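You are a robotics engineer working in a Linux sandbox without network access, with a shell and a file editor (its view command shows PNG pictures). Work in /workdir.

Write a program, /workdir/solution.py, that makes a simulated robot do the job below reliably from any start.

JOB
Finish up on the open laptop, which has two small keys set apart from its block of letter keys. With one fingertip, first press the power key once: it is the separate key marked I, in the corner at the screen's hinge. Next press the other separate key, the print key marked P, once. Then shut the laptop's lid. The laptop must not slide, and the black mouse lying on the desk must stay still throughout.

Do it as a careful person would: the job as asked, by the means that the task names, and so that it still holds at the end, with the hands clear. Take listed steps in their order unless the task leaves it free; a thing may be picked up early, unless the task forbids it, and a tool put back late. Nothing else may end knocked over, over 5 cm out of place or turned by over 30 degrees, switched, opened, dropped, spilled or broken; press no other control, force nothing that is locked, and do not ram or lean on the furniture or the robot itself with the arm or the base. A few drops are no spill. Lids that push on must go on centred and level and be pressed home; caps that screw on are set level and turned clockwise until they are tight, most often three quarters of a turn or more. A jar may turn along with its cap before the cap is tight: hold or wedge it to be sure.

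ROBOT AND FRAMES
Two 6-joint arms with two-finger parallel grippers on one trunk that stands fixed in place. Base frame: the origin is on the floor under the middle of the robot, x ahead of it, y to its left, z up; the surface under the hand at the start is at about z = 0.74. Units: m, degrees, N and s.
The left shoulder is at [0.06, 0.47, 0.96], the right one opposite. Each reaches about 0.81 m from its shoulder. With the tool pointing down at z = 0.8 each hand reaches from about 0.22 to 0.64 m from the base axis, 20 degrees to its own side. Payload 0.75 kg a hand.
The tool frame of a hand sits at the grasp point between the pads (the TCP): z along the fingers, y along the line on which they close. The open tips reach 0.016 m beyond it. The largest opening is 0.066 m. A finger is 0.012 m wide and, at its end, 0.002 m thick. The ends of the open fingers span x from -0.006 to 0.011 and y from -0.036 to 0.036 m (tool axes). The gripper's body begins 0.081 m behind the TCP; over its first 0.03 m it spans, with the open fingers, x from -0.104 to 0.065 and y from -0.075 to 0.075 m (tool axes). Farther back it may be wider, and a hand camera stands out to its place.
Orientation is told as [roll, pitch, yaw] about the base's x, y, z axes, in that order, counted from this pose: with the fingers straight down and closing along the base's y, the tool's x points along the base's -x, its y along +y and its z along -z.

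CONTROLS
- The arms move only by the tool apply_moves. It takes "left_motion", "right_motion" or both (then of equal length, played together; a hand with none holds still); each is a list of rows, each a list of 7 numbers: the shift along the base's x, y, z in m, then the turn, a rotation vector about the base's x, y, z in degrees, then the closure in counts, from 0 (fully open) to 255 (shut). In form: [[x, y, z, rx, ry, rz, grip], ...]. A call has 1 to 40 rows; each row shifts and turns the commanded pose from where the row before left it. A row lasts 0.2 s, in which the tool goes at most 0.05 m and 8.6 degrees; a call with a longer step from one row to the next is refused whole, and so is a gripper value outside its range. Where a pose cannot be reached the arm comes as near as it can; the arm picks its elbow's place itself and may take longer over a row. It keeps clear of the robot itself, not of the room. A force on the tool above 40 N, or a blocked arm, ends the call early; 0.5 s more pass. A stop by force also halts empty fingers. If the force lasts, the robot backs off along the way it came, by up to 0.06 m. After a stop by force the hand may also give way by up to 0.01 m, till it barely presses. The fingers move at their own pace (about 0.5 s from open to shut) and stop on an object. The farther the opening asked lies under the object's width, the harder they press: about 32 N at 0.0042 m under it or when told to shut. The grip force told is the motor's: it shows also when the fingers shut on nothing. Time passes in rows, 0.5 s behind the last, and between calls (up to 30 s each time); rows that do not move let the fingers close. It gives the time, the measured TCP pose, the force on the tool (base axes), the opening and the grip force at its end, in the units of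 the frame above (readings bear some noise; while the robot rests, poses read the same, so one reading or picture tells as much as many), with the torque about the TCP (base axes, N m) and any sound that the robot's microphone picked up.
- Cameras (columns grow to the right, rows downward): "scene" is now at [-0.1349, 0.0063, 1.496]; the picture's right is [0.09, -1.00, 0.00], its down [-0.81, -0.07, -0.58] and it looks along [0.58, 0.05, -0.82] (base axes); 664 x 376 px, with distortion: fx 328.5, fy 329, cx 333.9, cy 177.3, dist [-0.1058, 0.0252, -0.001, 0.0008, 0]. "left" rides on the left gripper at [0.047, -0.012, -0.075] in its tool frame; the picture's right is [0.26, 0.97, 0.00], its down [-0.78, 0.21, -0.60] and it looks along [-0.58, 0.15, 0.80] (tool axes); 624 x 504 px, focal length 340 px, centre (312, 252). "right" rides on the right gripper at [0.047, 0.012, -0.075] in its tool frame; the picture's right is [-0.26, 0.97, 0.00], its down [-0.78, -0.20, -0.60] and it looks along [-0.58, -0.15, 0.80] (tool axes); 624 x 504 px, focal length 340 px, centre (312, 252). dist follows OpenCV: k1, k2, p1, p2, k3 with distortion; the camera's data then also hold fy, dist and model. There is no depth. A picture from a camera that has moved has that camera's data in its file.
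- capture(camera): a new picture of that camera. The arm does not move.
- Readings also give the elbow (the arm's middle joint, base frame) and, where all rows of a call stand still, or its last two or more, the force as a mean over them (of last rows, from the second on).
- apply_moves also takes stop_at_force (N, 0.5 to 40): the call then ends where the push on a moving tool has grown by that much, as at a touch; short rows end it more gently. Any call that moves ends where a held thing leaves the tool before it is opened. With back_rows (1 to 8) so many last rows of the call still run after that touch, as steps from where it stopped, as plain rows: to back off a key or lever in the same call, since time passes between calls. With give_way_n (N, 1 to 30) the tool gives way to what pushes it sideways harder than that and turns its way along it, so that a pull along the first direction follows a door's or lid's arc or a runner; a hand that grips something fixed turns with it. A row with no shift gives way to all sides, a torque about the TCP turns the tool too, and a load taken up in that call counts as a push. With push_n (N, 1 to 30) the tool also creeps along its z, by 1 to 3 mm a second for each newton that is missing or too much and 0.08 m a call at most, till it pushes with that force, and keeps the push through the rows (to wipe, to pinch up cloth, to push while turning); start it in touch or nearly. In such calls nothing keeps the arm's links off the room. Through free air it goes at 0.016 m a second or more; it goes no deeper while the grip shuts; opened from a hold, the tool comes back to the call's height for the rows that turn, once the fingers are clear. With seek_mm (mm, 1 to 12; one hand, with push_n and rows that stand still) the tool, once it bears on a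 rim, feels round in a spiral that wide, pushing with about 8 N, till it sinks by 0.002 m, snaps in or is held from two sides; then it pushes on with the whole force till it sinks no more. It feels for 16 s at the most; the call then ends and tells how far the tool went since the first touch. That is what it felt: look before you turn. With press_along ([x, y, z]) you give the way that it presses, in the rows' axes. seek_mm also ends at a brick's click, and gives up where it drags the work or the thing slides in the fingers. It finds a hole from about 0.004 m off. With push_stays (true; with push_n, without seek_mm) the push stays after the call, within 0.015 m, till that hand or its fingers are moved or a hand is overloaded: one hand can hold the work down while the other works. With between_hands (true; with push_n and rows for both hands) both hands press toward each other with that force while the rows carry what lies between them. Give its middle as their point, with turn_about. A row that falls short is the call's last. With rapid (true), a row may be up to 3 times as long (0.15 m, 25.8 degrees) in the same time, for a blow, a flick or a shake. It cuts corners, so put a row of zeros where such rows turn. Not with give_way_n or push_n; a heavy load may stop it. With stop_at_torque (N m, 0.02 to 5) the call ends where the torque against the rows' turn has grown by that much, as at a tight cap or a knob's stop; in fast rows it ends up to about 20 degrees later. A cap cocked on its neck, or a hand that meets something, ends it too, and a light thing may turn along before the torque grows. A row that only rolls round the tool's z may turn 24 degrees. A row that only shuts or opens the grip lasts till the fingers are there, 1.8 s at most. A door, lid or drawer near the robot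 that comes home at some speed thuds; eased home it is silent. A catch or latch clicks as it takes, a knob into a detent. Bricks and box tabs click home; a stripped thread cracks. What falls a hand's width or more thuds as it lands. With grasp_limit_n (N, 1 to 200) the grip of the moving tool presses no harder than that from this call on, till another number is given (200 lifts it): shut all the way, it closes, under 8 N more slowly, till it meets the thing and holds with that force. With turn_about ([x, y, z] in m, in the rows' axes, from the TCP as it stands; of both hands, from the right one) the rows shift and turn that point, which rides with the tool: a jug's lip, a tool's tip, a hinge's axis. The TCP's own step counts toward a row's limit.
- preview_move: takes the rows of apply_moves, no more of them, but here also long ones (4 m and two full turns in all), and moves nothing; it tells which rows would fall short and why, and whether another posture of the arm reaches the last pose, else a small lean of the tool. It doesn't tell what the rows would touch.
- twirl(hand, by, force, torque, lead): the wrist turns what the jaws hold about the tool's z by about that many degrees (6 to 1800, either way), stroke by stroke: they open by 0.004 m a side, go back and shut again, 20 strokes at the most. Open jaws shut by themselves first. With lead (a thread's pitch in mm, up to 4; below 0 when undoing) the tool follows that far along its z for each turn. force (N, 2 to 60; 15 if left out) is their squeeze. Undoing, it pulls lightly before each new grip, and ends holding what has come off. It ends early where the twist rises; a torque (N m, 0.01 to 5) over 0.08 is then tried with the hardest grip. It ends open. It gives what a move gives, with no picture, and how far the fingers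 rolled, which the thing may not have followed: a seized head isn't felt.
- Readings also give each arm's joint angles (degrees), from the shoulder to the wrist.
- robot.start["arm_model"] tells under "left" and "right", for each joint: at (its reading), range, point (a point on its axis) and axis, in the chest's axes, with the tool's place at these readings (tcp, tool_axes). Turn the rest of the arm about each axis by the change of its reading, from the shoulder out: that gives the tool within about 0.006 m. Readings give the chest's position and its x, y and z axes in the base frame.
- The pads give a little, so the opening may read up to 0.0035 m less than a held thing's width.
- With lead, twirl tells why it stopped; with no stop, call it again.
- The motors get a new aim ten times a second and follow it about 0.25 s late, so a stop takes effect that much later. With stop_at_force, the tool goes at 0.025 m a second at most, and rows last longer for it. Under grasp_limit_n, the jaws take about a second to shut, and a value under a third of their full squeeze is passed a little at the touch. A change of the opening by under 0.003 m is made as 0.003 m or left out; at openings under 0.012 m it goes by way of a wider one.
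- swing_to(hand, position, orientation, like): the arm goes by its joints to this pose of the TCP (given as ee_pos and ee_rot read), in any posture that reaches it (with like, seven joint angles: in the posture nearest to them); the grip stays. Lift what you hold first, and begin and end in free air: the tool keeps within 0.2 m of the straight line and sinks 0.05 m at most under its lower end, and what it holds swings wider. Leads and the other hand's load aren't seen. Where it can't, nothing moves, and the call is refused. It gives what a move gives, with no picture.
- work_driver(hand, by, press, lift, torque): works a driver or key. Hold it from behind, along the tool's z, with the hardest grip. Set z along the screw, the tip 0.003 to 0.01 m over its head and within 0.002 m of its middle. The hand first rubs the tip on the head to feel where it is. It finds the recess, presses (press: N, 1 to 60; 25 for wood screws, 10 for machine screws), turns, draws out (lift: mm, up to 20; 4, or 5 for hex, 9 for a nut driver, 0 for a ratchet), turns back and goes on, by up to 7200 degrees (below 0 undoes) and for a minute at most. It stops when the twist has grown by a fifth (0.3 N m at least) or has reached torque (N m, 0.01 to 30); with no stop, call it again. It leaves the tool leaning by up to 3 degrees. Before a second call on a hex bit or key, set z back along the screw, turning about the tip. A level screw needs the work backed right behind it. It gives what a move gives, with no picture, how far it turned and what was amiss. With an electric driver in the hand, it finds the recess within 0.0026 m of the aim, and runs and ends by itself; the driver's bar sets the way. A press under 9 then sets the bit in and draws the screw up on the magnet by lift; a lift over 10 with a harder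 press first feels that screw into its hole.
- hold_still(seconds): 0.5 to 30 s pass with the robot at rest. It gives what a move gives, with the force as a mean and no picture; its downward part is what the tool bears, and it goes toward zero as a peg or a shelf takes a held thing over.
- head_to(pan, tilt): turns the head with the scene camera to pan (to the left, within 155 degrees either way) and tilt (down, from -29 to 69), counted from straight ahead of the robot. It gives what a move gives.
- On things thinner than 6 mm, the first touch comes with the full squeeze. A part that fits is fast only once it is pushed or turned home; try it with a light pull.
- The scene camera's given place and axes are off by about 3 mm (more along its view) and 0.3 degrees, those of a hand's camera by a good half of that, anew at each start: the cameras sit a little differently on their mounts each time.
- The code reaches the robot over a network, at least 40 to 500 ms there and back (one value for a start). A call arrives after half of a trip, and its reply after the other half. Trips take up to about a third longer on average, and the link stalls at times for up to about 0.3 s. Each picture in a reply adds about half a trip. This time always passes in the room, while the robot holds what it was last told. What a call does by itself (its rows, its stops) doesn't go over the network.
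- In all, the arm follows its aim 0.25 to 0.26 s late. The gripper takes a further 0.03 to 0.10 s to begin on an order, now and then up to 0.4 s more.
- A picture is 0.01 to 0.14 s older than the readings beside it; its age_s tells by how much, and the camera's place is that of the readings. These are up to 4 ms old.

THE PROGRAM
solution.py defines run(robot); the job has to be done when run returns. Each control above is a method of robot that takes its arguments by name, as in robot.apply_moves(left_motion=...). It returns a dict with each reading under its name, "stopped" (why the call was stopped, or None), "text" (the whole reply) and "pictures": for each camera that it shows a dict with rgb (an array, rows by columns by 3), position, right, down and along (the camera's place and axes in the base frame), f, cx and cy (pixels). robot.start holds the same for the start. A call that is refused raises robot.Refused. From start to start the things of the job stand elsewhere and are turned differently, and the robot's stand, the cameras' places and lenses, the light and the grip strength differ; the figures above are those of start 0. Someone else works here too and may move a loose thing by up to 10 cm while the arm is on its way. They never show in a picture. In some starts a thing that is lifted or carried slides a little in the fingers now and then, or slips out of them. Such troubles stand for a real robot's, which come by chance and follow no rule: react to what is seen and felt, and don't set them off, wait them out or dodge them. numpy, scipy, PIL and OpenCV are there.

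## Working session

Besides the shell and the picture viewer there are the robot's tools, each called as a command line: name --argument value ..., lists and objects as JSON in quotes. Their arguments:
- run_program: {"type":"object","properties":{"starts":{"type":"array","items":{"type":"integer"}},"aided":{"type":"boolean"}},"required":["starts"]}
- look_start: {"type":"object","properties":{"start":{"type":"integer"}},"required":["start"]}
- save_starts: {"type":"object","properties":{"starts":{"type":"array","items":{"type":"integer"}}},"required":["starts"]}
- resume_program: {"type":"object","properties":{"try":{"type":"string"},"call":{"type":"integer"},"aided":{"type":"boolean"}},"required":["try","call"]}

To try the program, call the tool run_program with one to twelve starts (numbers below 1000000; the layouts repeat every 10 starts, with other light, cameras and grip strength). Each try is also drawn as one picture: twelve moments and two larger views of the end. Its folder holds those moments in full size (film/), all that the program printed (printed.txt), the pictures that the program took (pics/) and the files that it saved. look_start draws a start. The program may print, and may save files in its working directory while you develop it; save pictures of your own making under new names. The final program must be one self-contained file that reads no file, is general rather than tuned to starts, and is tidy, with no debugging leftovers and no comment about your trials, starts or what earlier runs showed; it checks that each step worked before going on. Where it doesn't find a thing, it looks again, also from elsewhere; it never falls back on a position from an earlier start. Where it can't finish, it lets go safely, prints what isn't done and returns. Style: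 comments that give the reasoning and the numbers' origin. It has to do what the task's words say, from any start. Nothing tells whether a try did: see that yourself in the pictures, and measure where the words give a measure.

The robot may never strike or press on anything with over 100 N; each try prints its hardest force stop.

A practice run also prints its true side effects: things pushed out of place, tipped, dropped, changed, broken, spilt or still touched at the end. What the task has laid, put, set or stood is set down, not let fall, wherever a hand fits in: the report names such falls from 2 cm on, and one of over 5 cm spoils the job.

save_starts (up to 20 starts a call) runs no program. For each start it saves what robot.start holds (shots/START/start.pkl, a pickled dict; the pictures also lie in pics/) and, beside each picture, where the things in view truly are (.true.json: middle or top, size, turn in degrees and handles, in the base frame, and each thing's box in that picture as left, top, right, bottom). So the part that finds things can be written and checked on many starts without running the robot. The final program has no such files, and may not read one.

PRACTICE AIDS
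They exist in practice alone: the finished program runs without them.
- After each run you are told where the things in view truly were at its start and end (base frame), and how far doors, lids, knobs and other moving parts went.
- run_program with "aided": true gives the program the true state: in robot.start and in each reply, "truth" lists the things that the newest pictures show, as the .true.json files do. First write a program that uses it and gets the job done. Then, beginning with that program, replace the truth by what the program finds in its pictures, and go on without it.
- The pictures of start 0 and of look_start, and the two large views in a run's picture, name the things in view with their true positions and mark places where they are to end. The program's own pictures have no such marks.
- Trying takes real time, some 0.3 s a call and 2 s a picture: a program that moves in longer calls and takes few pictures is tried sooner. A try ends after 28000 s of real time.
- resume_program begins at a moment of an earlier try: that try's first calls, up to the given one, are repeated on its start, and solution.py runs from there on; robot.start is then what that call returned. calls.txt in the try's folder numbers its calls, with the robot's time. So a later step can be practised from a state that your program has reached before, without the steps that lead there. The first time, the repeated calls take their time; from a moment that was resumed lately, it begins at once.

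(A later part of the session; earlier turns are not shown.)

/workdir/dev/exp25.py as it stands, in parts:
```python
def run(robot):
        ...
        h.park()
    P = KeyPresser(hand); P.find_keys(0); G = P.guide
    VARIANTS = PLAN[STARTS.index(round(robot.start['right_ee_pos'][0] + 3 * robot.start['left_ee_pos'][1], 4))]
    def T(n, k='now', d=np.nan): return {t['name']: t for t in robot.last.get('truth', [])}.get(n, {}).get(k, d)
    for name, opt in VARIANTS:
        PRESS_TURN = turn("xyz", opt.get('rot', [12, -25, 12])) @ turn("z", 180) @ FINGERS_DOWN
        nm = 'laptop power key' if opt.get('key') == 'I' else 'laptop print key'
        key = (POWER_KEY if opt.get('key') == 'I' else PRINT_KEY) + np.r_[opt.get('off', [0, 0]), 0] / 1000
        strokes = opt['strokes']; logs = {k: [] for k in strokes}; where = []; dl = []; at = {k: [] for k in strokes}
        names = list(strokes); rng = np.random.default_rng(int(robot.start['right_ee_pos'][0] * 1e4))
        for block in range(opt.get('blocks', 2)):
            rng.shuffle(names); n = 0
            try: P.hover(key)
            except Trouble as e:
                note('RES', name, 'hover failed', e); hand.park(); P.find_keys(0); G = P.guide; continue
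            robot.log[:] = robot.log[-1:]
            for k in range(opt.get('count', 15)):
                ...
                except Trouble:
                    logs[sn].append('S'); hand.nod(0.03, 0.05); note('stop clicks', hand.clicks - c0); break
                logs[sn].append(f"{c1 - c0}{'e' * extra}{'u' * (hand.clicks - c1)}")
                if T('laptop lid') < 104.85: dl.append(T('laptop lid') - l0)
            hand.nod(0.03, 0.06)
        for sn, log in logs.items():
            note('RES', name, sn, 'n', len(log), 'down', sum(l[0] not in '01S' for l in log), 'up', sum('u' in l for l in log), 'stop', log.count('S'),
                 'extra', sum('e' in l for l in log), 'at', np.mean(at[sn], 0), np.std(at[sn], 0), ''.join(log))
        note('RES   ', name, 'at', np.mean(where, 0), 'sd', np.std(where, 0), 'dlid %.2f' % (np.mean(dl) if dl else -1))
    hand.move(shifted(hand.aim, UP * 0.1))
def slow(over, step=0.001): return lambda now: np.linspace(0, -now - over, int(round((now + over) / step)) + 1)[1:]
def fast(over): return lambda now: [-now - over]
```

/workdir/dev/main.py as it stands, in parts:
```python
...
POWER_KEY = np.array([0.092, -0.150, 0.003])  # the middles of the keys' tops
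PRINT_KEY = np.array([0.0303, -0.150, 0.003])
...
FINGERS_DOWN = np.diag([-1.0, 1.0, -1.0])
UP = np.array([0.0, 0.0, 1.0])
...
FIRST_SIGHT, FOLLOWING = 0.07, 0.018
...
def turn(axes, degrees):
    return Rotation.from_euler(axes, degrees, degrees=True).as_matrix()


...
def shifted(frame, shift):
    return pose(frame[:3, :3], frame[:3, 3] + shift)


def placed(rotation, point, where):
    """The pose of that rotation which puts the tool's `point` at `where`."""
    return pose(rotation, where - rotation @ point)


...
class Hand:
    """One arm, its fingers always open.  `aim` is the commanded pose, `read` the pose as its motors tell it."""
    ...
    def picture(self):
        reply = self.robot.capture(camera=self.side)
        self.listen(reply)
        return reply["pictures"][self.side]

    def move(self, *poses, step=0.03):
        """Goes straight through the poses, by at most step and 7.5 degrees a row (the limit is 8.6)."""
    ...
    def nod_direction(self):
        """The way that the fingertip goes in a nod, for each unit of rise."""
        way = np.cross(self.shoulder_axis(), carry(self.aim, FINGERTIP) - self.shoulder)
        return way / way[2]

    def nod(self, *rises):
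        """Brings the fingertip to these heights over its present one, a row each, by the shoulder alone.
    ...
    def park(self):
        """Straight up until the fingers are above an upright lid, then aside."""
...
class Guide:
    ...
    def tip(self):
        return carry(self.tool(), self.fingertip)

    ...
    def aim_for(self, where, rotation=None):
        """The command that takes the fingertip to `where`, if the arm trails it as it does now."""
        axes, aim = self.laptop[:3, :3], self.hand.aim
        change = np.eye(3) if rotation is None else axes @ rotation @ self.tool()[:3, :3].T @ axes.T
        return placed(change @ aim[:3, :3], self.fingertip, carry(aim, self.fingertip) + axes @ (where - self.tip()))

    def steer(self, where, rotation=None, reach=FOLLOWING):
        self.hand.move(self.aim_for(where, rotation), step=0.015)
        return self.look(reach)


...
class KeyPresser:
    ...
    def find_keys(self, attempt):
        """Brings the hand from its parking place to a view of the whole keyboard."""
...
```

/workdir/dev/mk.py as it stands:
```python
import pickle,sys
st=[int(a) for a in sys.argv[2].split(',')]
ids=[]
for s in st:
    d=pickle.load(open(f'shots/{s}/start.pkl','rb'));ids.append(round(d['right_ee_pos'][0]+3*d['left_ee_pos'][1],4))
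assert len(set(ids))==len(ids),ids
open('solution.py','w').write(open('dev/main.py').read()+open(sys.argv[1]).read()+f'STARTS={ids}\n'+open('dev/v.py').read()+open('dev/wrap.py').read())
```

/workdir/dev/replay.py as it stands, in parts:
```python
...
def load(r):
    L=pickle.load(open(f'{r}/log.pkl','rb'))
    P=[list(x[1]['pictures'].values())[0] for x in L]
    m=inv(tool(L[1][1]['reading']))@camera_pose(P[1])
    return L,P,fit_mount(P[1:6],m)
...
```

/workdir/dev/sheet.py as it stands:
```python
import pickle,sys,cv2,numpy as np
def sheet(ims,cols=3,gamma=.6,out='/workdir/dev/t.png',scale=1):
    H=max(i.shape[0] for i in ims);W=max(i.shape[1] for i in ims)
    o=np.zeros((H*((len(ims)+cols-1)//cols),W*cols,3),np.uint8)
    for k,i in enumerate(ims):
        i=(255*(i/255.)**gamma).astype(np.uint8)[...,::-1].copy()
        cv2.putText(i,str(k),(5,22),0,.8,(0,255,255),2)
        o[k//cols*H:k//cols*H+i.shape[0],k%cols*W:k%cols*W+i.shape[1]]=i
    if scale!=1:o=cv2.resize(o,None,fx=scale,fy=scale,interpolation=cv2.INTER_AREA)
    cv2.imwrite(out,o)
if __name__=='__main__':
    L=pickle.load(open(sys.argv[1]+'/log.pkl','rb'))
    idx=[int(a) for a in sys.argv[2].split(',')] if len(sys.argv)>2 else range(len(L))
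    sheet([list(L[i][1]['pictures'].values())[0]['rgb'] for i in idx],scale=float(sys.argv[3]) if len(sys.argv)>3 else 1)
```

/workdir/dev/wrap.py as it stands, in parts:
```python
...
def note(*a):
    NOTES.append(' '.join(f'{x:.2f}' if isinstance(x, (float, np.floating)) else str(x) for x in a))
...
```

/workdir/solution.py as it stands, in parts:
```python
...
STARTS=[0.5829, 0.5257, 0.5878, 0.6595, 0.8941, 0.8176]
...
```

```bash
cd /workdir && python - <<'EOF'
s=open('dev/exp25.py').read()
s=s.replace("        strokes = opt['strokes'];","""        def state(): return (T('laptop lid'), T('mouse', 'centre'), T('laptop', 'centre'))
        if 'load' in opt:
            x, y, d = opt['load']
            at = lambda z: G.laptop @ placed(FINGERS_DOWN, np.array([0, 0, 0.016]), np.array([x, y, z]))
            left.move(at(0.2), at(0.04)); left.move(at(0.01), step=0.01); left.move(at(-d), step=0.002)
            hand.picture(); note('RES loaded', left.force, state())
            for _ in range(4):
                robot.hold_still(seconds=5); hand.picture(); note('RES held', state())
        strokes = opt['strokes'];""")
s=s.replace("'dlid %.2f' % (np.mean(dl) if dl else -1))","'dlid %.2f n=%d' % (np.mean(dl) if dl else -1, len(dl)), state())")
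open('dev/exp26.py','w').write(s)
EOF
cat > dev/v.py <<'EOF'
S = dict(slow=(0.003, slow(0.007)), fast=(0.005, fast(0.008)))
PLAN = [[(str(l), dict(strokes=S, blocks=6, count=12, key='I', load=l))] for l in
  ((-0.10, 0.125, 0.006), (-0.10, 0.125, 0.018), (-0.10, 0.125, 0.033), (-0.04, 0.125, 0.018))]
EOF
python dev/mk.py dev/exp26.py 3,13,23,33
```

```text
(no output)
```

run_program --starts '[3,13,23,33]' --aided true

```text
start 3: the program ran to its end; ended at 406 s after 254 calls; force stops 0; side effects: laptop is still touched; picture: runs/026_start3/film.png
truly, at the start (base frame, m): laptop power key middle [0.472, -0.07, 0.759], slid to -0.0 (shut 0.0, open 0.003); laptop print key middle [0.41, -0.07, 0.759], slid to -0.0 (shut 0.0, open 0.003); laptop lid middle [0.524, 0.08, 0.88], turned to 100.1 degrees (shut 0.0, open 105.0); mouse middle [0.319, -0.184, 0.76], turned 131.0 degrees; laptop middle [0.38, 0.08, 0.751], turned -90.0 degrees; desk mat middle [0.38, 0.0, 0.741], turned -90.0 degrees; laptop cord middle [0.513, 0.225, 0.745]
truly, at the end (base frame, m): laptop print key middle [0.411, -0.072, 0.759], slid to -0.0 (shut 0.0, open 0.003); laptop lid middle [0.535, 0.078, 0.878], turned to 105.0 degrees (shut 0.0, open 105.0); mouse middle [0.322, -0.184, 0.76], turned 132.0 degrees; laptop middle [0.382, 0.079, 0.751], turned -90.0 degrees; desk mat middle [0.38, -0.001, 0.741], turned -90.0 degrees; laptop cord middle [0.513, 0.225, 0.745]; card reader five key middle [0.685, -0.23, 0.772], slid to -0.0 (shut 0.0, open 0.003); brush water cup middle [0.515, -0.365, 0.781], turned 0.0 degrees; card reader middle [0.72, -0.236, 0.767], turned -90.0 degrees; printer output tray middle [0.42, 0.555, 0.761], slid to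 0.075 (shut 0.0, open 0.085); newspaper middle [0.56, 0.52, 0.896], its own corners [[0.436, 0.712, 0.896], [0.429, 0.332, 0.896], [0.684, 0.328, 0.897], [0.691, 0.708, 0.897]], 100% lying open; scanner lid middle [0.574, 0.524, 0.89], turned to -0.0 degrees (shut 0.0, open 70.0)
truly, parts that move: laptop power key slides from 0 (shut) to 3 (open) mm: -0 at the start, -0 to 3 on the way, -0 at the end; laptop print key slides from 0 (shut) to 3 (open) mm: -0 at the start, -0 to -0 on the way, -0 at the end; laptop lid turns from 0 (shut) to 105 (open) degrees: 100.1 at the start, 100.1 to 105 on the way, 105 at the end; card reader five key slides from 0 (shut) to 3 (open) mm: -0 at the start, -0 to -0 on the way, -0 at the end; printer output tray slides from 0 (shut) to 85 (open) mm: 75 at the start, 75 to 75 on the way, 75 at the end; scanner lid turns from 0 (shut) to 70 (open) degrees: -0 at the start, -0 to -0 on the way, -0 at the end

start 13: the program ran to its end; ended at 374 s after 265 calls; force stops 0; side effects: laptop is still touched; picture: runs/026_start13/film.png
truly, at the start (base frame, m): laptop power key middle [0.472, -0.07, 0.759], slid to -0.0 (shut 0.0, open 0.003); laptop print key middle [0.41, -0.07, 0.759], slid to -0.0 (shut 0.0, open 0.003); laptop lid middle [0.524, 0.08, 0.88], turned to 100.1 degrees (shut 0.0, open 105.0); mouse middle [0.319, -0.184, 0.76], turned 131.0 degrees; laptop middle [0.38, 0.08, 0.751], turned -90.0 degrees; desk mat middle [0.38, 0.0, 0.741], turned -90.0 degrees; laptop cord middle [0.513, 0.225, 0.745]
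truly, at the end (base frame, m): laptop print key middle [0.412, -0.076, 0.759], slid to -0.0 (shut 0.0, open 0.003); laptop lid middle [0.536, 0.074, 0.878], turned to 105.0 degrees (shut 0.0, open 105.0); mouse middle [0.325, -0.194, 0.76], turned 132.0 degrees; laptop middle [0.383, 0.074, 0.751], turned -90.0 degrees; desk mat middle [0.381, -0.005, 0.741], turned -90.0 degrees; laptop cord middle [0.513, 0.224, 0.745]; card reader four key middle [0.685, -0.214, 0.772], slid to -0.0 (shut 0.0, open 0.003); card reader five key middle [0.685, -0.23, 0.772], slid to -0.0 (shut 0.0, open 0.003); card reader one key middle [0.702, -0.214, 0.775], slid to -0.0 (shut 0.0, open 0.003); card reader two key middle [0.702, -0.23, 0.775], slid to -0.0 (shut 0.0, open 0.003); card reader six key middle [0.685, -0.247, 0.772], slid to -0.0 (shut 0.0, open 0.003); card reader three key middle [0.702, -0.247, 0.775], slid to -0.0 (shut 0.0, open 0.003); brush water cup middle [0.515, -0.365, 0.781], turned 0.0 degrees; card reader middle [0.72, -0.236, 0.767], turned -90.0 degrees; printer output tray middle [0.42, 0.555, 0.761], slid to 0.075 (shut 0.0, open 0.085); newspaper middle [0.56, 0.52, 0.896], its own corners [[0.436, 0.712, 0.896], [0.429, 0.332, 0.896], [0.684, 0.328, 0.897], [0.691, 0.708, 0.897]], 100% lying open
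truly, parts that move: laptop power key slides from 0 (shut) to 3 (open) mm: -0 at the start, -0 to 3 on the way, -0 at the end; laptop print key slides from 0 (shut) to 3 (open) mm: -0 at the start, -0 to -0 on the way, -0 at the end; laptop lid turns from 0 (shut) to 105 (open) degrees: 100.1 at the start, 100.1 to 105 on the way, 105 at the end; card reader four key slides from 0 (shut) to 3 (open) mm: -0 at the start, -0 to -0 on the way, -0 at the end; card reader five key slides from 0 (shut) to 3 (open) mm: -0 at the start, -0 to -0 on the way, -0 at the end; card reader one key slides from 0 (shut) to 3 (open) mm: -0 at the start, -0 to -0 on the way, -0 at the end; printer output tray slides from 0 (shut) to 85 (open) mm: 75 at the start, 75 to 75 on the way, 75 at the end; scanner lid turns from 0 (shut) to 70 (open) degrees: -0 at the start, -0 to -0 on the way, -0 at the end

start 23: the program crashed; ended at 24 s after 16 calls; force stops 1, the hardest at 52 N; side effects: none; picture: runs/026_start23/film.png
truly, at the start (base frame, m): laptop power key middle [0.472, -0.07, 0.759], slid to -0.0 (shut 0.0, open 0.003); laptop print key middle [0.41, -0.07, 0.759], slid to -0.0 (shut 0.0, open 0.003); laptop lid middle [0.524, 0.08, 0.88], turned to 100.1 degrees (shut 0.0, open 105.0); mouse middle [0.319, -0.184, 0.76], turned 131.0 degrees; laptop middle [0.38, 0.08, 0.751], turned -90.0 degrees; desk mat middle [0.38, 0.0, 0.741], turned -90.0 degrees; laptop cord middle [0.513, 0.225, 0.745]
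truly, at the end (base frame, m): laptop power key middle [0.472, -0.071, 0.759], slid to -0.0 (shut 0.0, open 0.003); laptop print key middle [0.41, -0.071, 0.759], slid to -0.0 (shut 0.0, open 0.003); laptop lid middle [0.527, 0.079, 0.879], turned to 101.5 degrees (shut 0.0, open 105.0); mouse middle [0.317, -0.185, 0.76], turned 131.0 degrees; laptop middle [0.38, 0.079, 0.751], turned -90.0 degrees; laptop cord middle [0.513, 0.225, 0.745]; desk mat middle [0.38, -0.001, 0.741], turned -90.0 degrees; printer output tray middle [0.42, 0.555, 0.761], slid to 0.075 (shut 0.0, open 0.085); newspaper middle [0.56, 0.52, 0.896], its own corners [[0.436, 0.712, 0.896], [0.429, 0.332, 0.896], [0.684, 0.328, 0.897], [0.691, 0.708, 0.897]], 100% lying open; bank card middle [0.69, -0.12, 0.74], turned 8.0 degrees; brush water cup middle [0.515, -0.365, 0.781], turned 0.0 degrees; scanner lid middle [0.574, 0.524, 0.89], turned to -0.0 degrees (shut 0.0, open 70.0)
truly, parts that move: laptop power key slides from 0 (shut) to 3 (open) mm: -0 at the start, -0 to -0 on the way, -0 at the end; laptop print key slides from 0 (shut) to 3 (open) mm: -0 at the start, -0 to -0 on the way, -0 at the end; laptop lid turns from 0 (shut) to 105 (open) degrees: 100.1 at the start, 100.1 to 101.5 on the way, 101.5 at the end; printer output tray slides from 0 (shut) to 85 (open) mm: 75 at the start, 75 to 75 on the way, 75 at the end; scanner lid turns from 0 (shut) to 70 (open) degrees: -0 at the start, -0 to -0 on the way, -0 at the end
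Traceback (most recent call last):
  File "solution.py", line 727, in run
    try: _run(spy)
         ~~~~^^^^^
  File "solution.py", line 631, in run
    left.move(at(0.2), at(0.04)); left.move(at(0.01), step=0.01); left.move(at(-d), step=0.002)
                                                                  ~~~~~~~~~^^^^^^^^^^^^^^^^^^^^
  File "solution.py", line 363, in move
    raise Trouble(f"the {self.side} arm was stopped ({reply['stopped']})")
<run_path>.Trouble: the left arm was stopped (stopped in row 16 (left hand): the force on the tool passed its limit at 52 N (the readings are from after the stop); the commanded pose is now the measured one)

start 33: the program ran to its end; ended at 347 s after 258 calls; force stops 1, the hardest at 40 N; side effects: laptop is still touched; picture: runs/026_start33/film.png
truly, at the start (base frame, m): laptop power key middle [0.472, -0.07, 0.759], slid to -0.0 (shut 0.0, open 0.003); laptop print key middle [0.41, -0.07, 0.759], slid to -0.0 (shut 0.0, open 0.003); laptop lid middle [0.524, 0.08, 0.88], turned to 100.1 degrees (shut 0.0, open 105.0); mouse middle [0.319, -0.184, 0.76], turned 131.0 degrees; laptop middle [0.38, 0.08, 0.751], turned -90.0 degrees; desk mat middle [0.38, 0.0, 0.741], turned -90.0 degrees; laptop cord middle [0.513, 0.225, 0.745]
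truly, at the end (base frame, m): laptop power key middle [0.471, -0.08, 0.759], slid to -0.0 (shut 0.0, open 0.003); laptop print key middle [0.409, -0.079, 0.759], slid to -0.0 (shut 0.0, open 0.003); laptop lid middle [0.536, 0.068, 0.878], turned to 105.0 degrees (shut 0.0, open 105.0); mouse middle [0.313, -0.194, 0.76], turned 129.0 degrees; laptop middle [0.382, 0.072, 0.751], turned -91.0 degrees; laptop cord middle [0.513, 0.224, 0.745]; desk mat middle [0.38, -0.006, 0.741], turned -91.0 degrees; printer output tray middle [0.42, 0.555, 0.761], slid to 0.075 (shut 0.0, open 0.085); brush water cup middle [0.515, -0.365, 0.781], turned 0.0 degrees; card reader middle [0.72, -0.236, 0.767], turned -90.0 degrees; newspaper middle [0.56, 0.52, 0.896], its own corners [[0.436, 0.712, 0.896], [0.429, 0.332, 0.896], [0.684, 0.328, 0.897], [0.691, 0.708, 0.897]], 100% lying open; scanner lid middle [0.574, 0.524, 0.89], turned to -0.0 degrees (shut 0.0, open 70.0); sheet of paper middle [0.57, 0.555, 0.897], its own corners [[0.484, 0.715, 0.897], [0.448, 0.42, 0.897], [0.656, 0.395, 0.896], [0.692, 0.69, 0.896]], 100% lying open; ink tank printer middle [0.62, 0.555, 0.874], turned -90.0 degrees
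truly, parts that move: laptop power key slides from 0 (shut) to 3 (open) mm: -0 at the start, -0 to 3 on the way, -0 at the end; laptop print key slides from 0 (shut) to 3 (open) mm: -0 at the start, -0 to -0 on the way, -0 at the end; laptop lid turns from 0 (shut) to 105 (open) degrees: 100.1 at the start, 100.1 to 105 on the way, 105 at the end; printer output tray slides from 0 (shut) to 85 (open) mm: 75 at the start, 75 to 75 on the way, 75 at the end; scanner lid turns from 0 (shut) to 70 (open) degrees: -0 at the start, -0 to -0 on the way, -0 at the end
```

```bash
cd /workdir && grep -h '^RES' runs/026_*/notes.txt
```

```text
RES loaded [-4.2, 6.7, 39.1] (100.6, [0.319, -0.184, 0.759], [0.38, 0.08, 0.75])
RES held (100.7, [0.32, -0.184, 0.76], [0.381, 0.079, 0.751])
RES held (100.7, [0.32, -0.184, 0.76], [0.381, 0.079, 0.751])
RES held (100.7, [0.32, -0.184, 0.76], [0.381, 0.079, 0.751])
RES held (100.7, [0.32, -0.184, 0.76], [0.381, 0.079, 0.751])
RES (-0.1, 0.125, 0.018) slow n 36 down 10 up 0 stop 0 extra 0 at [ 3.3  0.6 -1.2 -4.7] [1.3 1.7 1.  0.4] 111111211122111112212211211121111112
RES (-0.1, 0.125, 0.018) fast n 36 down 5 up 0 stop 0 extra 0 at [ 5.1  0.6 -1.2 -4.7] [1.8 1.8 1.  0.4] 112121111111111111112112111111111121
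RES    (-0.1, 0.125, 0.018) at [ 0.6 -1.2 -4.7] sd [1.8 1.  0.4] dlid 0.43 n=8 (105.0, [0.325, -0.194, 0.76], [0.383, 0.074, 0.751])
RES loaded [0.9, -2.0, 6.4] (100.1, [0.319, -0.184, 0.76], [0.38, 0.08, 0.751])
RES held (100.1, [0.319, -0.184, 0.76], [0.38, 0.08, 0.751])
RES held (100.2, [0.319, -0.184, 0.76], [0.38, 0.08, 0.751])
RES held (100.2, [0.319, -0.184, 0.76], [0.38, 0.08, 0.751])
RES held (100.3, [0.319, -0.184, 0.76], [0.38, 0.08, 0.751])
RES (-0.1, 0.125, 0.006) slow n 36 down 5 up 0 stop 0 extra 0 at [ 3.1  0.8 -2.2 -5.4] [1.  0.9 1.7 0.4] 112111111111112112211111111111111121
RES (-0.1, 0.125, 0.006) fast n 36 down 2 up 0 stop 0 extra 0 at [ 5.1  0.7 -2.3 -5.5] [1.2 1.  1.5 0.4] 111111111111211112111111111111111111
RES    (-0.1, 0.125, 0.006) at [ 0.8 -2.2 -5.4] sd [1.  1.6 0.4] dlid 0.25 n=17 (105.0, [0.322, -0.184, 0.76], [0.381, 0.079, 0.751])
RES loaded [-5.4, 6.4, 33.3] (100.3, [0.319, -0.184, 0.759], [0.38, 0.08, 0.75])
RES held (100.3, [0.32, -0.185, 0.76], [0.381, 0.079, 0.75])
RES held (100.4, [0.32, -0.185, 0.76], [0.382, 0.078, 0.75])
RES held (100.4, [0.32, -0.185, 0.76], [0.382, 0.078, 0.75])
RES held (100.5, [0.32, -0.185, 0.76], [0.382, 0.078, 0.75])
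RES (-0.04, 0.125, 0.018) slow n 32 down 6 up 0 stop 1 extra 0 at [ 3.3  0.4 -2.  -4.7] [1.8 2.  1.3 0.3] 2S111111211211121111111111112211
RES (-0.04, 0.125, 0.018) fast n 31 down 2 up 0 stop 0 extra 0 at [ 4.8  0.7 -2.2 -4.8] [1.9 2.  1.6 0.3] 1121111111111111112111111111111
RES    (-0.04, 0.125, 0.018) at [ 0.5 -2.1 -4.7] sd [2.  1.5 0.3] dlid 0.50 n=7 (105.0, [0.313, -0.194, 0.76], [0.382, 0.072, 0.751])
```

```bash
cd /workdir && cat > dev/exp27.py <<'EOF'

def run(robot):
    global PRESS_TURN
    hands = left, hand = Hand(robot, "left"), Hand(robot, "right")
    for h in hands:
        h.park()
    P = KeyPresser(hand); P.find_keys(0); G = P.guide
    VARIANTS = PLAN[STARTS.index(round(robot.start['right_ee_pos'][0] + 3 * robot.start['left_ee_pos'][1], 4))]
    rng = np.random.default_rng(int(robot.start['right_ee_pos'][0] * 1e4))
    def T(n, k='now', d=np.nan): return {t['name']: t for t in robot.last.get('truth', [])}.get(n, {}).get(k, d)
    for name, opt in VARIANTS:
        PRESS_TURN = turn("xyz", opt.get('rot', [12, -25, 12])) @ turn("z", 180) @ FINGERS_DOWN
        nm = 'laptop power key' if opt.get('key') == 'I' else 'laptop print key'
        key = (POWER_KEY if opt.get('key') == 'I' else PRINT_KEY)
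        for k in range(opt['count']):
            try:
                if k % 6 == 0:
                    G.steer(key + [-0.02, 0, 0.10], PRESS_TURN, FIRST_SIGHT); G.steer(key + [0, 0, 0.06]); G.steer(key + [0, 0, 0.04])
                    robot.log[:] = robot.log[-1:]
                off = np.r_[rng.uniform(*opt['x']), rng.uniform(*opt['y']), 0] / 1000
                slant = G.laptop[:3, :3].T @ hand.nod_direction()
                for h in (0.028, 0.018): hand.move(G.aim_for(key + off + slant * 0.018 + UP * (h - 0.018)), step=0.015)
                hand.nod(*np.linspace(0, key[2] + 0.001 - G.tip()[2], 4)[1:])
                sn = list(opt['strokes'])[k % len(opt['strokes'])]
                c0, l0 = hand.clicks, T('laptop lid'); p0 = (G.tip() - key) * 1e3; stop = 0
                try: hand.nod(*opt['strokes'][sn]((G.tip() - key)[2] + 0.0028))
                except Trouble: stop = 1
                c1, deep, p1 = hand.clicks, T(nm), (G.tip() - key) * 1e3
                hand.nod(0.04, 0.075, 0.055)
                note('DAT', name, sn, *p0, *p1, deep * 1e3, c1 - c0, hand.clicks - c1, stop, l0, T('laptop lid'))
            except Trouble as e:
                note('RES trouble', e); hand.park(); P.find_keys(0); G = P.guide
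        hand.move(shifted(hand.aim, UP * 0.08))
def slow(over, step=0.001): return lambda now: np.linspace(0, -now - over, int(round((now + over) / step)) + 1)[1:]
def fast(over): return lambda now: [-now - over]
EOF
cat > dev/v.py <<'EOF'
S = dict(slow=slow(0.007))
PLAN = [[('A', dict(strokes=S, count=150, key='P', x=(-13, 13), y=(-10, 10)))]] * 4
EOF
python dev/mk.py dev/exp27.py 2,12,22,32
```

```text
(no output)
```

run_program --starts '[2,12,22,32]' --aided true

```text
start 2: the program crashed; ended at 163 s after 99 calls; force stops 0; side effects: none; picture: runs/027_start2/film.png
truly, at the start (base frame, m): laptop power key middle [0.472, -0.12, 0.759], slid to -0.0 (shut 0.0, open 0.003); laptop print key middle [0.41, -0.12, 0.759], slid to -0.0 (shut 0.0, open 0.003); laptop lid middle [0.524, 0.03, 0.88], turned to 100.2 degrees (shut 0.0, open 105.0); mouse middle [0.464, -0.258, 0.76], turned -166.0 degrees; laptop middle [0.38, 0.03, 0.751], turned -90.0 degrees; desk mat middle [0.38, -0.05, 0.741], turned -90.0 degrees; laptop cord middle [0.513, 0.175, 0.745]
truly, at the end (base frame, m): laptop power key middle [0.475, -0.119, 0.759], slid to -0.0 (shut 0.0, open 0.003); laptop print key middle [0.413, -0.119, 0.759], slid to -0.0 (shut 0.0, open 0.003); laptop lid middle [0.532, 0.032, 0.878], turned to 103.6 degrees (shut 0.0, open 105.0); mouse middle [0.466, -0.259, 0.76], turned -164.0 degrees; desk mat middle [0.382, -0.049, 0.741], turned -90.0 degrees; pattern sheet middle [0.46, -0.065, 0.74], its own corners [[0.562, -0.142, 0.74], [0.568, 0.005, 0.74], [0.358, 0.013, 0.74], [0.353, -0.135, 0.74]], 100% lying open; laptop middle [0.382, 0.03, 0.751], turned -90.0 degrees; laptop cord middle [0.513, 0.175, 0.745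]; bank card middle [0.69, -0.17, 0.74], turned 8.0 degrees; brush water cup middle [0.515, -0.415, 0.781], turned 0.0 degrees; newspaper middle [0.56, 0.47, 0.896], its own corners [[0.436, 0.662, 0.896], [0.429, 0.282, 0.896], [0.684, 0.278, 0.897], [0.691, 0.658, 0.897]], 100% lying open; scanner lid middle [0.574, 0.474, 0.89], turned to -0.0 degrees (shut 0.0, open 70.0); sheet of paper middle [0.57, 0.505, 0.897], its own corners [[0.484, 0.665, 0.897], [0.448, 0.37, 0.897], [0.656, 0.345, 0.896], [0.692, 0.64, 0.896]], 100% lying open; card reader middle [0.72, -0.286, 0.767], turned -90.0 degrees; printer output tray middle [0.42, 0.505, 0.761], slid to 0.075 (shut 0.0, open 0.085)
truly, parts that move: laptop power key slides from 0 (shut) to 3 (open) mm: -0 at the start, -0 to -0 on the way, -0 at the end; laptop print key slides from 0 (shut) to 3 (open) mm: -0 at the start, -0 to 3 on the way, -0 at the end; laptop lid turns from 0 (shut) to 105 (open) degrees: 100.2 at the start, 100.2 to 103.6 on the way, 103.6 at the end; scanner lid turns from 0 (shut) to 70 (open) degrees: -0 at the start, -0 to -0 on the way, -0 at the end; printer output tray slides from 0 (shut) to 85 (open) mm: 75 at the start, 75 to 75 on the way, 75 at the end
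Traceback (most recent call last):
  File "solution.py", line 631, in run
    G.steer(key + [-0.02, 0, 0.10], PRESS_TURN, FIRST_SIGHT); G.steer(key + [0, 0, 0.06]); G.steer(key + [0, 0, 0.04])
    ~~~~~~~^^^^^^^^^^^^^^^^^^^^^^^^^^^^^^^^^^^^^^^^^^^^^^^^^
  File "solution.py", line 443, in steer
    return self.look(reach)
           ~~~~~~~~~^^^^^^^
  File "solution.py", line 688, in look
    r = _look(self, reach)
  File "solution.py", line 431, in look
    raise Trouble("the keys are not where they were last seen")
<run_path>.Trouble: the keys are not where they were last seen

During handling of the above exception, another exception occurred:

Traceback (most recent call last):
  File "solution.py", line 703, in run
    try: _run(spy)
         ~~~~^^^^^
  File "solution.py", line 645, in run
    note('RES trouble', e); hand.park(); P.find_keys(0); G = P.guide
                                         ~~~~~~~~~~~^^^
  File "solution.py", line 489, in find_keys
    guide.look(FIRST_SIGHT)
    ~~~~~~~~~~^^^^^^^^^^^^^
  File "solution.py", line 688, in look
    r = _look(self, reach)
  File "solution.py", line 431, in look
    raise Trouble("the keys are not where they were last seen")
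<run_path>.Trouble: the keys are not where they were last seen

start 12: the program crashed; ended at 418 s after 258 calls; force stops 1, the hardest at 40 N; side effects: none; picture: runs/027_start12/film.png
truly, at the start (base frame, m): laptop power key middle [0.472, -0.12, 0.759], slid to -0.0 (shut 0.0, open 0.003); laptop print key middle [0.41, -0.12, 0.759], slid to -0.0 (shut 0.0, open 0.003); laptop lid middle [0.524, 0.03, 0.88], turned to 100.2 degrees (shut 0.0, open 105.0); mouse middle [0.464, -0.258, 0.76], turned -166.0 degrees; laptop middle [0.38, 0.03, 0.751], turned -90.0 degrees; desk mat middle [0.38, -0.05, 0.741], turned -90.0 degrees; pattern sheet middle [0.46, -0.065, 0.74], its own corners [[0.562, -0.143, 0.74], [0.568, 0.005, 0.74], [0.358, 0.013, 0.74], [0.352, -0.135, 0.74]], 100% lying open; laptop cord middle [0.513, 0.175, 0.745]
truly, at the end (base frame, m): laptop power key middle [0.473, -0.118, 0.759], slid to -0.0 (shut 0.0, open 0.003); laptop print key middle [0.411, -0.118, 0.759], slid to -0.0 (shut 0.0, open 0.003); laptop lid middle [0.533, 0.032, 0.878], turned to 104.6 degrees (shut 0.0, open 105.0); mouse middle [0.475, -0.258, 0.76], turned -165.0 degrees; desk mat middle [0.382, -0.049, 0.741], turned -90.0 degrees; laptop middle [0.381, 0.032, 0.751], turned -90.0 degrees; laptop cord middle [0.513, 0.176, 0.745]; bank card middle [0.69, -0.17, 0.74], turned 8.0 degrees; brush water cup middle [0.515, -0.415, 0.781], turned 0.0 degrees; newspaper middle [0.56, 0.47, 0.896], its own corners [[0.436, 0.662, 0.896], [0.429, 0.282, 0.896], [0.684, 0.278, 0.897], [0.691, 0.658, 0.897]], 100% lying open; scanner lid middle [0.574, 0.474, 0.89], turned to -0.0 degrees (shut 0.0, open 70.0); sheet of paper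 middle [0.57, 0.505, 0.897], its own corners [[0.484, 0.665, 0.897], [0.448, 0.37, 0.897], [0.656, 0.345, 0.896], [0.692, 0.64, 0.896]], 100% lying open; printer output tray middle [0.42, 0.505, 0.761], slid to 0.075 (shut 0.0, open 0.085); card reader middle [0.72, -0.286, 0.767], turned -90.0 degrees
truly, parts that move: laptop power key slides from 0 (shut) to 3 (open) mm: -0 at the start, -0 to -0 on the way, -0 at the end; laptop print key slides from 0 (shut) to 3 (open) mm: -0 at the start, -0 to 3 on the way, -0 at the end; laptop lid turns from 0 (shut) to 105 (open) degrees: 100.2 at the start, 100.2 to 105 on the way, 104.6 at the end; scanner lid turns from 0 (shut) to 70 (open) degrees: -0 at the start, -0 to -0 on the way, -0 at the end; printer output tray slides from 0 (shut) to 85 (open) mm: 75 at the start, 75 to 75 on the way, 75 at the end
Traceback (most recent call last):
  File "solution.py", line 631, in run
    G.steer(key + [-0.02, 0, 0.10], PRESS_TURN, FIRST_SIGHT); G.steer(key + [0, 0, 0.06]); G.steer(key + [0, 0, 0.04])
    ~~~~~~~^^^^^^^^^^^^^^^^^^^^^^^^^^^^^^^^^^^^^^^^^^^^^^^^^
  File "solution.py", line 443, in steer
    return self.look(reach)
           ~~~~~~~~~^^^^^^^
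  File "solution.py", line 688, in look
    r = _look(self, reach)
  File "solution.py", line 431, in look
    raise Trouble("the keys are not where they were last seen")
<run_path>.Trouble: the keys are not where they were last seen

During handling of the above exception, another exception occurred:

Traceback (most recent call last):
  File "solution.py", line 703, in run
    try: _run(spy)
         ~~~~^^^^^
  File "solution.py", line 645, in run
    note('RES trouble', e); hand.park(); P.find_keys(0); G = P.guide
                                         ~~~~~~~~~~~^^^
  File "solution.py", line 489, in find_keys
    guide.look(FIRST_SIGHT)
    ~~~~~~~~~~^^^^^^^^^^^^^
  File "solution.py", line 688, in look
    r = _look(self, reach)
  File "solution.py", line 431, in look
    raise Trouble("the keys are not where they were last seen")
<run_path>.Trouble: the keys are not where they were last seen

start 22: the program crashed; ended at 290 s after 200 calls; force stops 4, the hardest at 40 N; side effects: none; picture: runs/027_start22/film.png
truly, at the start (base frame, m): laptop power key middle [0.472, -0.12, 0.759], slid to -0.0 (shut 0.0, open 0.003); laptop print key middle [0.41, -0.12, 0.759], slid to -0.0 (shut 0.0, open 0.003); laptop lid middle [0.524, 0.03, 0.88], turned to 100.2 degrees (shut 0.0, open 105.0); mouse middle [0.464, -0.258, 0.76], turned -166.0 degrees; laptop middle [0.38, 0.03, 0.751], turned -90.0 degrees; desk mat middle [0.38, -0.05, 0.741], turned -90.0 degrees; pattern sheet middle [0.46, -0.065, 0.74], its own corners [[0.562, -0.143, 0.74], [0.568, 0.005, 0.74], [0.358, 0.013, 0.74], [0.352, -0.135, 0.74]], 100% lying open; laptop cord middle [0.513, 0.175, 0.745]
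truly, at the end (base frame, m): laptop power key middle [0.478, -0.113, 0.759], slid to -0.0 (shut 0.0, open 0.003); laptop print key middle [0.416, -0.114, 0.759], slid to -0.0 (shut 0.0, open 0.003); laptop lid middle [0.538, 0.037, 0.878], turned to 105.0 degrees (shut 0.0, open 105.0); mouse middle [0.467, -0.257, 0.76], turned -166.0 degrees; desk mat middle [0.384, -0.045, 0.741], turned -90.0 degrees; laptop middle [0.385, 0.036, 0.751], turned -90.0 degrees; newspaper middle [0.56, 0.47, 0.896], its own corners [[0.436, 0.662, 0.896], [0.429, 0.282, 0.896], [0.684, 0.278, 0.897], [0.691, 0.658, 0.897]], 100% lying open; scanner lid middle [0.574, 0.474, 0.89], turned to -0.0 degrees (shut 0.0, open 70.0); sheet of paper middle [0.57, 0.505, 0.897], its own corners [[0.484, 0.665, 0.897], [0.448, 0.37, 0.897], [0.656, 0.345, 0.896], [0.692, 0.64, 0.896]], 100% lying open; printer output tray middle [0.42, 0.505, 0.761], slid to 0.075 (shut 0.0, open 0.085)
truly, parts that move: laptop power key slides from 0 (shut) to 3 (open) mm: -0 at the start, -0 to -0 on the way, -0 at the end; laptop print key slides from 0 (shut) to 3 (open) mm: -0 at the start, -0 to 3 on the way, -0 at the end; laptop lid turns from 0 (shut) to 105 (open) degrees: 100.2 at the start, 100.2 to 105 on the way, 105 at the end; scanner lid turns from 0 (shut) to 70 (open) degrees: -0 at the start, -0 to -0 on the way, -0 at the end; printer output tray slides from 0 (shut) to 85 (open) mm: 75 at the start, 75 to 75 on the way, 75 at the end
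Traceback (most recent call last):
  File "solution.py", line 635, in run
    for h in (0.028, 0.018): hand.move(G.aim_for(key + off + slant * 0.018 + UP * (h - 0.018)), step=0.015)
                             ~~~~~~~~~^^^^^^^^^^^^^^^^^^^^^^^^^^^^^^^^^^^^^^^^^^^^^^^^^^^^^^^^^^^^^^^^^^^^^
  File "solution.py", line 363, in move
    raise Trouble(f"the {self.side} arm was stopped ({reply['stopped']})")
<run_path>.Trouble: the right arm was stopped (stopped in row 2 (right hand): the force on the tool passed its limit at 40 N (the readings are from after the stop); the commanded pose is now the measured one)

During handling of the above exception, another exception occurred:

Traceback (most recent call last):
  File "solution.py", line 703, in run
    try: _run(spy)
         ~~~~^^^^^
  File "solution.py", line 645, in run
    note('RES trouble', e); hand.park(); P.find_keys(0); G = P.guide
                                         ~~~~~~~~~~~^^^
  File "solution.py", line 489, in find_keys
    guide.look(FIRST_SIGHT)
    ~~~~~~~~~~^^^^^^^^^^^^^
  File "solution.py", line 688, in look
    r = _look(self, reach)
  File "solution.py", line 431, in look
    raise Trouble("the keys are not where they were last seen")
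<run_path>.Trouble: the keys are not where they were last seen

start 32: the program crashed; ended at 162 s after 99 calls; force stops 0; side effects: none; picture: runs/027_start32/film.png
truly, at the start (base frame, m): laptop power key middle [0.472, -0.12, 0.759], slid to -0.0 (shut 0.0, open 0.003); laptop print key middle [0.41, -0.12, 0.759], slid to -0.0 (shut 0.0, open 0.003); laptop lid middle [0.524, 0.03, 0.88], turned to 100.2 degrees (shut 0.0, open 105.0); mouse middle [0.464, -0.258, 0.76], turned -166.0 degrees; laptop middle [0.38, 0.03, 0.751], turned -90.0 degrees; desk mat middle [0.38, -0.05, 0.741], turned -90.0 degrees; laptop cord middle [0.513, 0.175, 0.745]
truly, at the end (base frame, m): laptop power key middle [0.474, -0.119, 0.759], slid to -0.0 (shut 0.0, open 0.003); laptop print key middle [0.412, -0.119, 0.759], slid to -0.0 (shut 0.0, open 0.003); laptop lid middle [0.534, 0.032, 0.878], turned to 105.0 degrees (shut 0.0, open 105.0); mouse middle [0.467, -0.258, 0.76], turned -165.0 degrees; desk mat middle [0.381, -0.049, 0.741], turned -90.0 degrees; laptop middle [0.381, 0.031, 0.751], turned -90.0 degrees; laptop cord middle [0.513, 0.175, 0.745]; brush water cup middle [0.515, -0.415, 0.781], turned 0.0 degrees; newspaper middle [0.56, 0.47, 0.896], its own corners [[0.436, 0.662, 0.896], [0.429, 0.282, 0.896], [0.684, 0.278, 0.897], [0.691, 0.658, 0.897]], 100% lying open; scanner lid middle [0.574, 0.474, 0.89], turned to -0.0 degrees (shut 0.0, open 70.0); sheet of paper middle [0.57, 0.505, 0.897], its own corners [[0.484, 0.665, 0.897], [0.448, 0.37, 0.897], [0.656, 0.345, 0.896], [0.692, 0.64, 0.896]], 100% lying open; card reader middle [0.72, -0.286, 0.767], turned -90.0 degrees; printer output tray middle [0.42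, 0.505, 0.761], slid to 0.075 (shut 0.0, open 0.085)
truly, parts that move: laptop power key slides from 0 (shut) to 3 (open) mm: -0 at the start, -0 to -0 on the way, -0 at the end; laptop print key slides from 0 (shut) to 3 (open) mm: -0 at the start, -0 to 3 on the way, -0 at the end; laptop lid turns from 0 (shut) to 105 (open) degrees: 100.2 at the start, 100.2 to 105 on the way, 105 at the end; scanner lid turns from 0 (shut) to 70 (open) degrees: -0 at the start, -0 to -0 on the way, -0 at the end; printer output tray slides from 0 (shut) to 85 (open) mm: 75 at the start, 75 to 75 on the way, 75 at the end
Traceback (most recent call last):
  File "solution.py", line 631, in run
    G.steer(key + [-0.02, 0, 0.10], PRESS_TURN, FIRST_SIGHT); G.steer(key + [0, 0, 0.06]); G.steer(key + [0, 0, 0.04])
    ~~~~~~~^^^^^^^^^^^^^^^^^^^^^^^^^^^^^^^^^^^^^^^^^^^^^^^^^
  File "solution.py", line 443, in steer
    return self.look(reach)
           ~~~~~~~~~^^^^^^^
  File "solution.py", line 688, in look
    r = _look(self, reach)
  File "solution.py", line 431, in look
    raise Trouble("the keys are not where they were last seen")
<run_path>.Trouble: the keys are not where they were last seen

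During handling of the above exception, another exception occurred:

Traceback (most recent call last):
  File "solution.py", line 703, in run
    try: _run(spy)
         ~~~~^^^^^
  File "solution.py", line 645, in run
    note('RES trouble', e); hand.park(); P.find_keys(0); G = P.guide
                                         ~~~~~~~~~~~^^^
  File "solution.py", line 489, in find_keys
    guide.look(FIRST_SIGHT)
    ~~~~~~~~~~^^^^^^^^^^^^^
  File "solution.py", line 688, in look
    r = _look(self, reach)
  File "solution.py", line 431, in look
    raise Trouble("the keys are not where they were last seen")
<run_path>.Trouble: the keys are not where they were last seen
```

```bash
cd /workdir && grep -h '^RES' runs/027_*/notes.txt; cat > dev/plot.py <<'EOF'
import sys,numpy as np,cv2
rows=[l.split()[1:] for f in sys.argv[1:] for l in open(f+'/notes.txt') if l.startswith('DAT')]
names=sorted({(r[0],r[1]) for r in rows}); ims=[]
for nm in names:
    D=np.array([[float(v) for v in r[2:]] for r in rows if (r[0],r[1])==nm])
    im=np.full((560,760,3),255,np.uint8); S=24
    for g in range(-15,16,5):
        cv2.line(im,(380+g*S,0),(380+g*S,560),(220,)*3); cv2.line(im,(0,280-g*S),(760,280-g*S),(220,)*3)
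        cv2.putText(im,str(g),(380+g*S,555),0,.4,(0,0,0)); cv2.putText(im,str(g),(0,280-g*S),0,.4,(0,0,0))
    for x0,y0,z0,x,y,z,deep,c,u,stop,l0,l1 in D:
        col=(0,0,255) if c+u>1 else (0,160,0) if c+u==1 else (160,160,160)
        cv2.circle(im,(int(380+x*S),int(280-y*S)),5,col,-1 if deep>2.7 else 1)
        if stop: cv2.circle(im,(int(380+x*S),int(280-y*S)),9,(255,0,0),1)
    cv2.putText(im,str(nm),(30,20),0,.6,(0,0,0)); ims.append(im)
    print(nm,len(D),'clicked',(D[:,7]>0).sum(),'multi',(D[:,7]+D[:,8]>1).sum(),'stops',D[:,9].sum())
    ok=D[:,10]<104; on=D[:,7]>0
    print('  dlid on key',(D[ok&on,11]-D[ok&on,10]).round(1),'off key',(D[ok&~on,11]-D[ok&~on,10]).round(1))
while len(ims)%2 and len(ims)>1: ims.append(ims[0]*0+255)
cv2.imwrite('/workdir/dev/t.png',np.vstack([np.hstack(ims[i:i+2]) for i in range(0,len(ims),2)]))
EOF
python dev/plot.py runs/027_*
```

```text
RES trouble the keys are not where they were last seen
RES trouble the right arm was stopped (stopped in row 2 (right hand): the force on the tool passed its limit at 40 N (the readings are from after the stop); the commanded pose is now the measured one)
RES trouble the keys are not where they were last seen
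RES trouble the keys are not where they were last seen
RES trouble the keys are not where they were last seen
RES trouble the right arm was stopped (stopped in row 2 (right hand): the force on the tool passed its limit at 40 N (the readings are from after the stop); the commanded pose is now the measured one)
RES trouble the keys are not where they were last seen
('A', 'slow') 85 clicked 36 multi 13 stops 3.0
  dlid on key [2.  0.2 1.7 0.2 0.2 0.2 0.  1.9 0.2 0.1 0.3 0.8 1.2 1.  1.5 1.5] off key [0.  0.2 0.1 0.3 0.  0.1 0.  0.  0.3 0.7 0.1 0.1 0.1 0.1 0.  0.1]
```

View /workdir/dev/t.png

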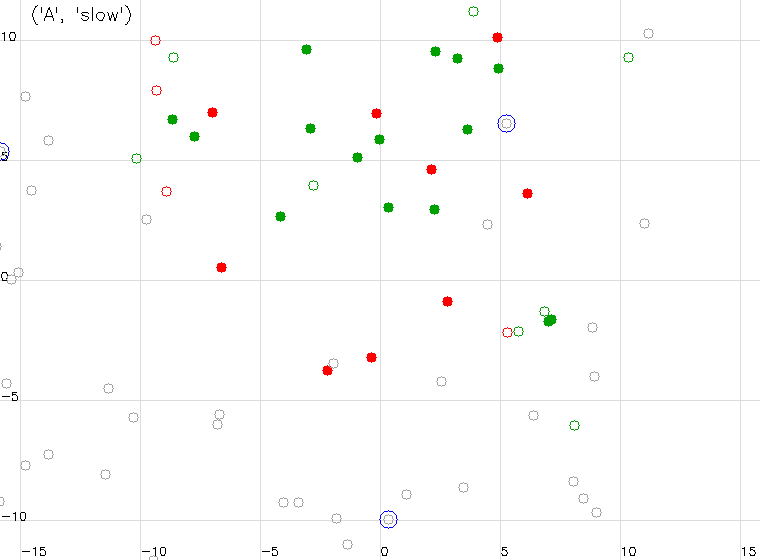

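```bash
cd /workdir && tail -12 runs/027_start2/notes.txt | cut -c1-150; python - <<'EOF'
import pickle,sys
sys.path.insert(0,'dev')
from sheet import sheet
ims=[]
for s in (2,32):
    L=pickle.load(open(f'runs/027_start{s}/log.pkl','rb'))
    for c,r in L: print(s,c,r['reading']['time'],r['reading']['right_ee_pos'],r['reading']['right_ee_rot'],r['reading']['right_joint angles'])
    ims+=[L[i][1]['pictures']['right']['rgb'] for i in (0,1,-1)]
sheet(ims,scale=0.8)
EOF
```

```text
#2 tip [  31.  -149.6   77. ] change [ 2.   0.3 -0.3] lid 101.1
#3 tip [  34.5 -147.    48.2] change [ 0.8 -1.4  0. ] lid 101.1
    heard: click call 1
DAT A slow 5.85 11.69 2.93 3.88 11.17 -5.85 1.90 1 0 0 101.10 101.10
    heard: click, click, click call 1
DAT A slow 2.22 9.58 4.54 -0.14 6.94 -5.85 3.00 3 0 0 101.10 103.00
DAT A slow -9.79 2.48 16.30 -15.58 -4.32 -5.95 0.30 0 0 0 103.00 103.30
    heard: click, click call 1
DAT A slow -0.76 -2.05 1.01 -2.20 -3.79 -5.81 3.00 2 0 0 103.30 103.50
DAT A slow -3.28 -7.66 -0.34 -4.02 -9.28 -6.04 -0.00 0 0 0 103.50 103.50
DAT A slow -15.76 -5.19 1.92 -16.96 -8.72 -5.06 -0.00 0 0 0 103.50 103.60
RES trouble the keys are not where they were last seen
2 right 86.6 [0.3996, -0.085, 0.8319] [-10.9, 26.2, -164.5] [50.7, 27.2, 0.0, 102.6, -14.3, 23.1, -135.5]
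2 right 141.0 [0.3842, -0.0945, 0.8245] [-19.1, 36.1, -168.5] [51.7, 24.4, 0.0, 116.3, -94.5, 6.3, -53.9]
2 scene 149.7 [0.2526, -0.3161, 1.0696] [-7.1, 12.3, -1.8] [37.0, -12.2, 0.0, 102.6, 2.2, 103.6, 38.2]
2 right 149.7 [0.2526, -0.3161, 1.0696] [-7.1, 12.3, -1.8] [37.0, -12.2, 0.0, 102.6, 2.2, 103.6, 38.2]
2 right 153.4 [0.2556, -0.3135, 1.0683] [-6.4, 13.2, 42.3] [43.5, -12.1, 0.0, 102.9, -6.3, 102.5, -0.2]
2 right 155.9 [0.2556, -0.3137, 1.0684] [-5.3, 13.1, 87.5] [48.4, -16.8, 0.0, 107.2, -12.4, 96.4, -40.4]
2 right 158.5 [0.2545, -0.3136, 1.0688] [-5.1, 12.1, 133.1] [48.8, -24.0, 0.0, 113.0, -12.6, 87.1, -84.6]
2 right 161.8 [0.4041, -0.0989, 0.9987] [-20.0, 35.0, -172.7] [49.6, 7.2, 0.0, 101.8, -11.8, 32.3, -136.3]
2 right 161.8 [0.4041, -0.0989, 0.9987] [-20.0, 35.0, -172.7] [49.6, 7.2, 0.0, 101.8, -11.8, 32.3, -136.3]
32 right 87.3 [0.3968, -0.0861, 0.8309] [-10.8, 26.2, -164.0] [50.9, 26.9, 0.0, 103.3, -14.2, 22.7, -135.8]
32 right 139.6 [0.3841, -0.0842, 0.8243] [-19.9, 37.1, -168.8] [52.7, 25.4, 0.0, 115.1, -102.4, 7.2, -45.3]
32 scene 148.3 [0.2514, -0.3055, 1.0688] [-7.2, 12.4, -1.6] [38.8, -11.1, 0.0, 101.7, 2.5, 103.5, 39.8]
32 right 148.3 [0.2514, -0.3055, 1.0688] [-7.2, 12.4, -1.6] [38.8, -11.1, 0.0, 101.7, 2.5, 103.5, 39.8]
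32 right 151.9 [0.2536, -0.3038, 1.0678] [-6.8, 13.3, 42.6] [45.4, -11.0, 0.0, 102.0, -6.3, 102.6, 1.4]
32 right 154.5 [0.2539, -0.3036, 1.0663] [-5.7, 13.0, 87.6] [50.3, -15.8, 0.0, 106.7, -12.5, 95.9, -38.6]
32 right 157.1 [0.2538, -0.3038, 1.0677] [-5.2, 12.1, 133.3] [50.6, -22.8, 0.0, 112.4, -12.7, 86.8, -83.1]
32 right 160.4 [0.4052, -0.0929, 0.9958] [-20.1, 35.3, -172.3] [50.0, 8.1, 0.0, 101.3, -12.2, 31.6, -136.0]
32 right 160.4 [0.4052, -0.0929, 0.9958] [-20.1, 35.3, -172.3] [50.0, 8.1, 0.0, 101.3, -12.2, 31.6, -136.0]
```

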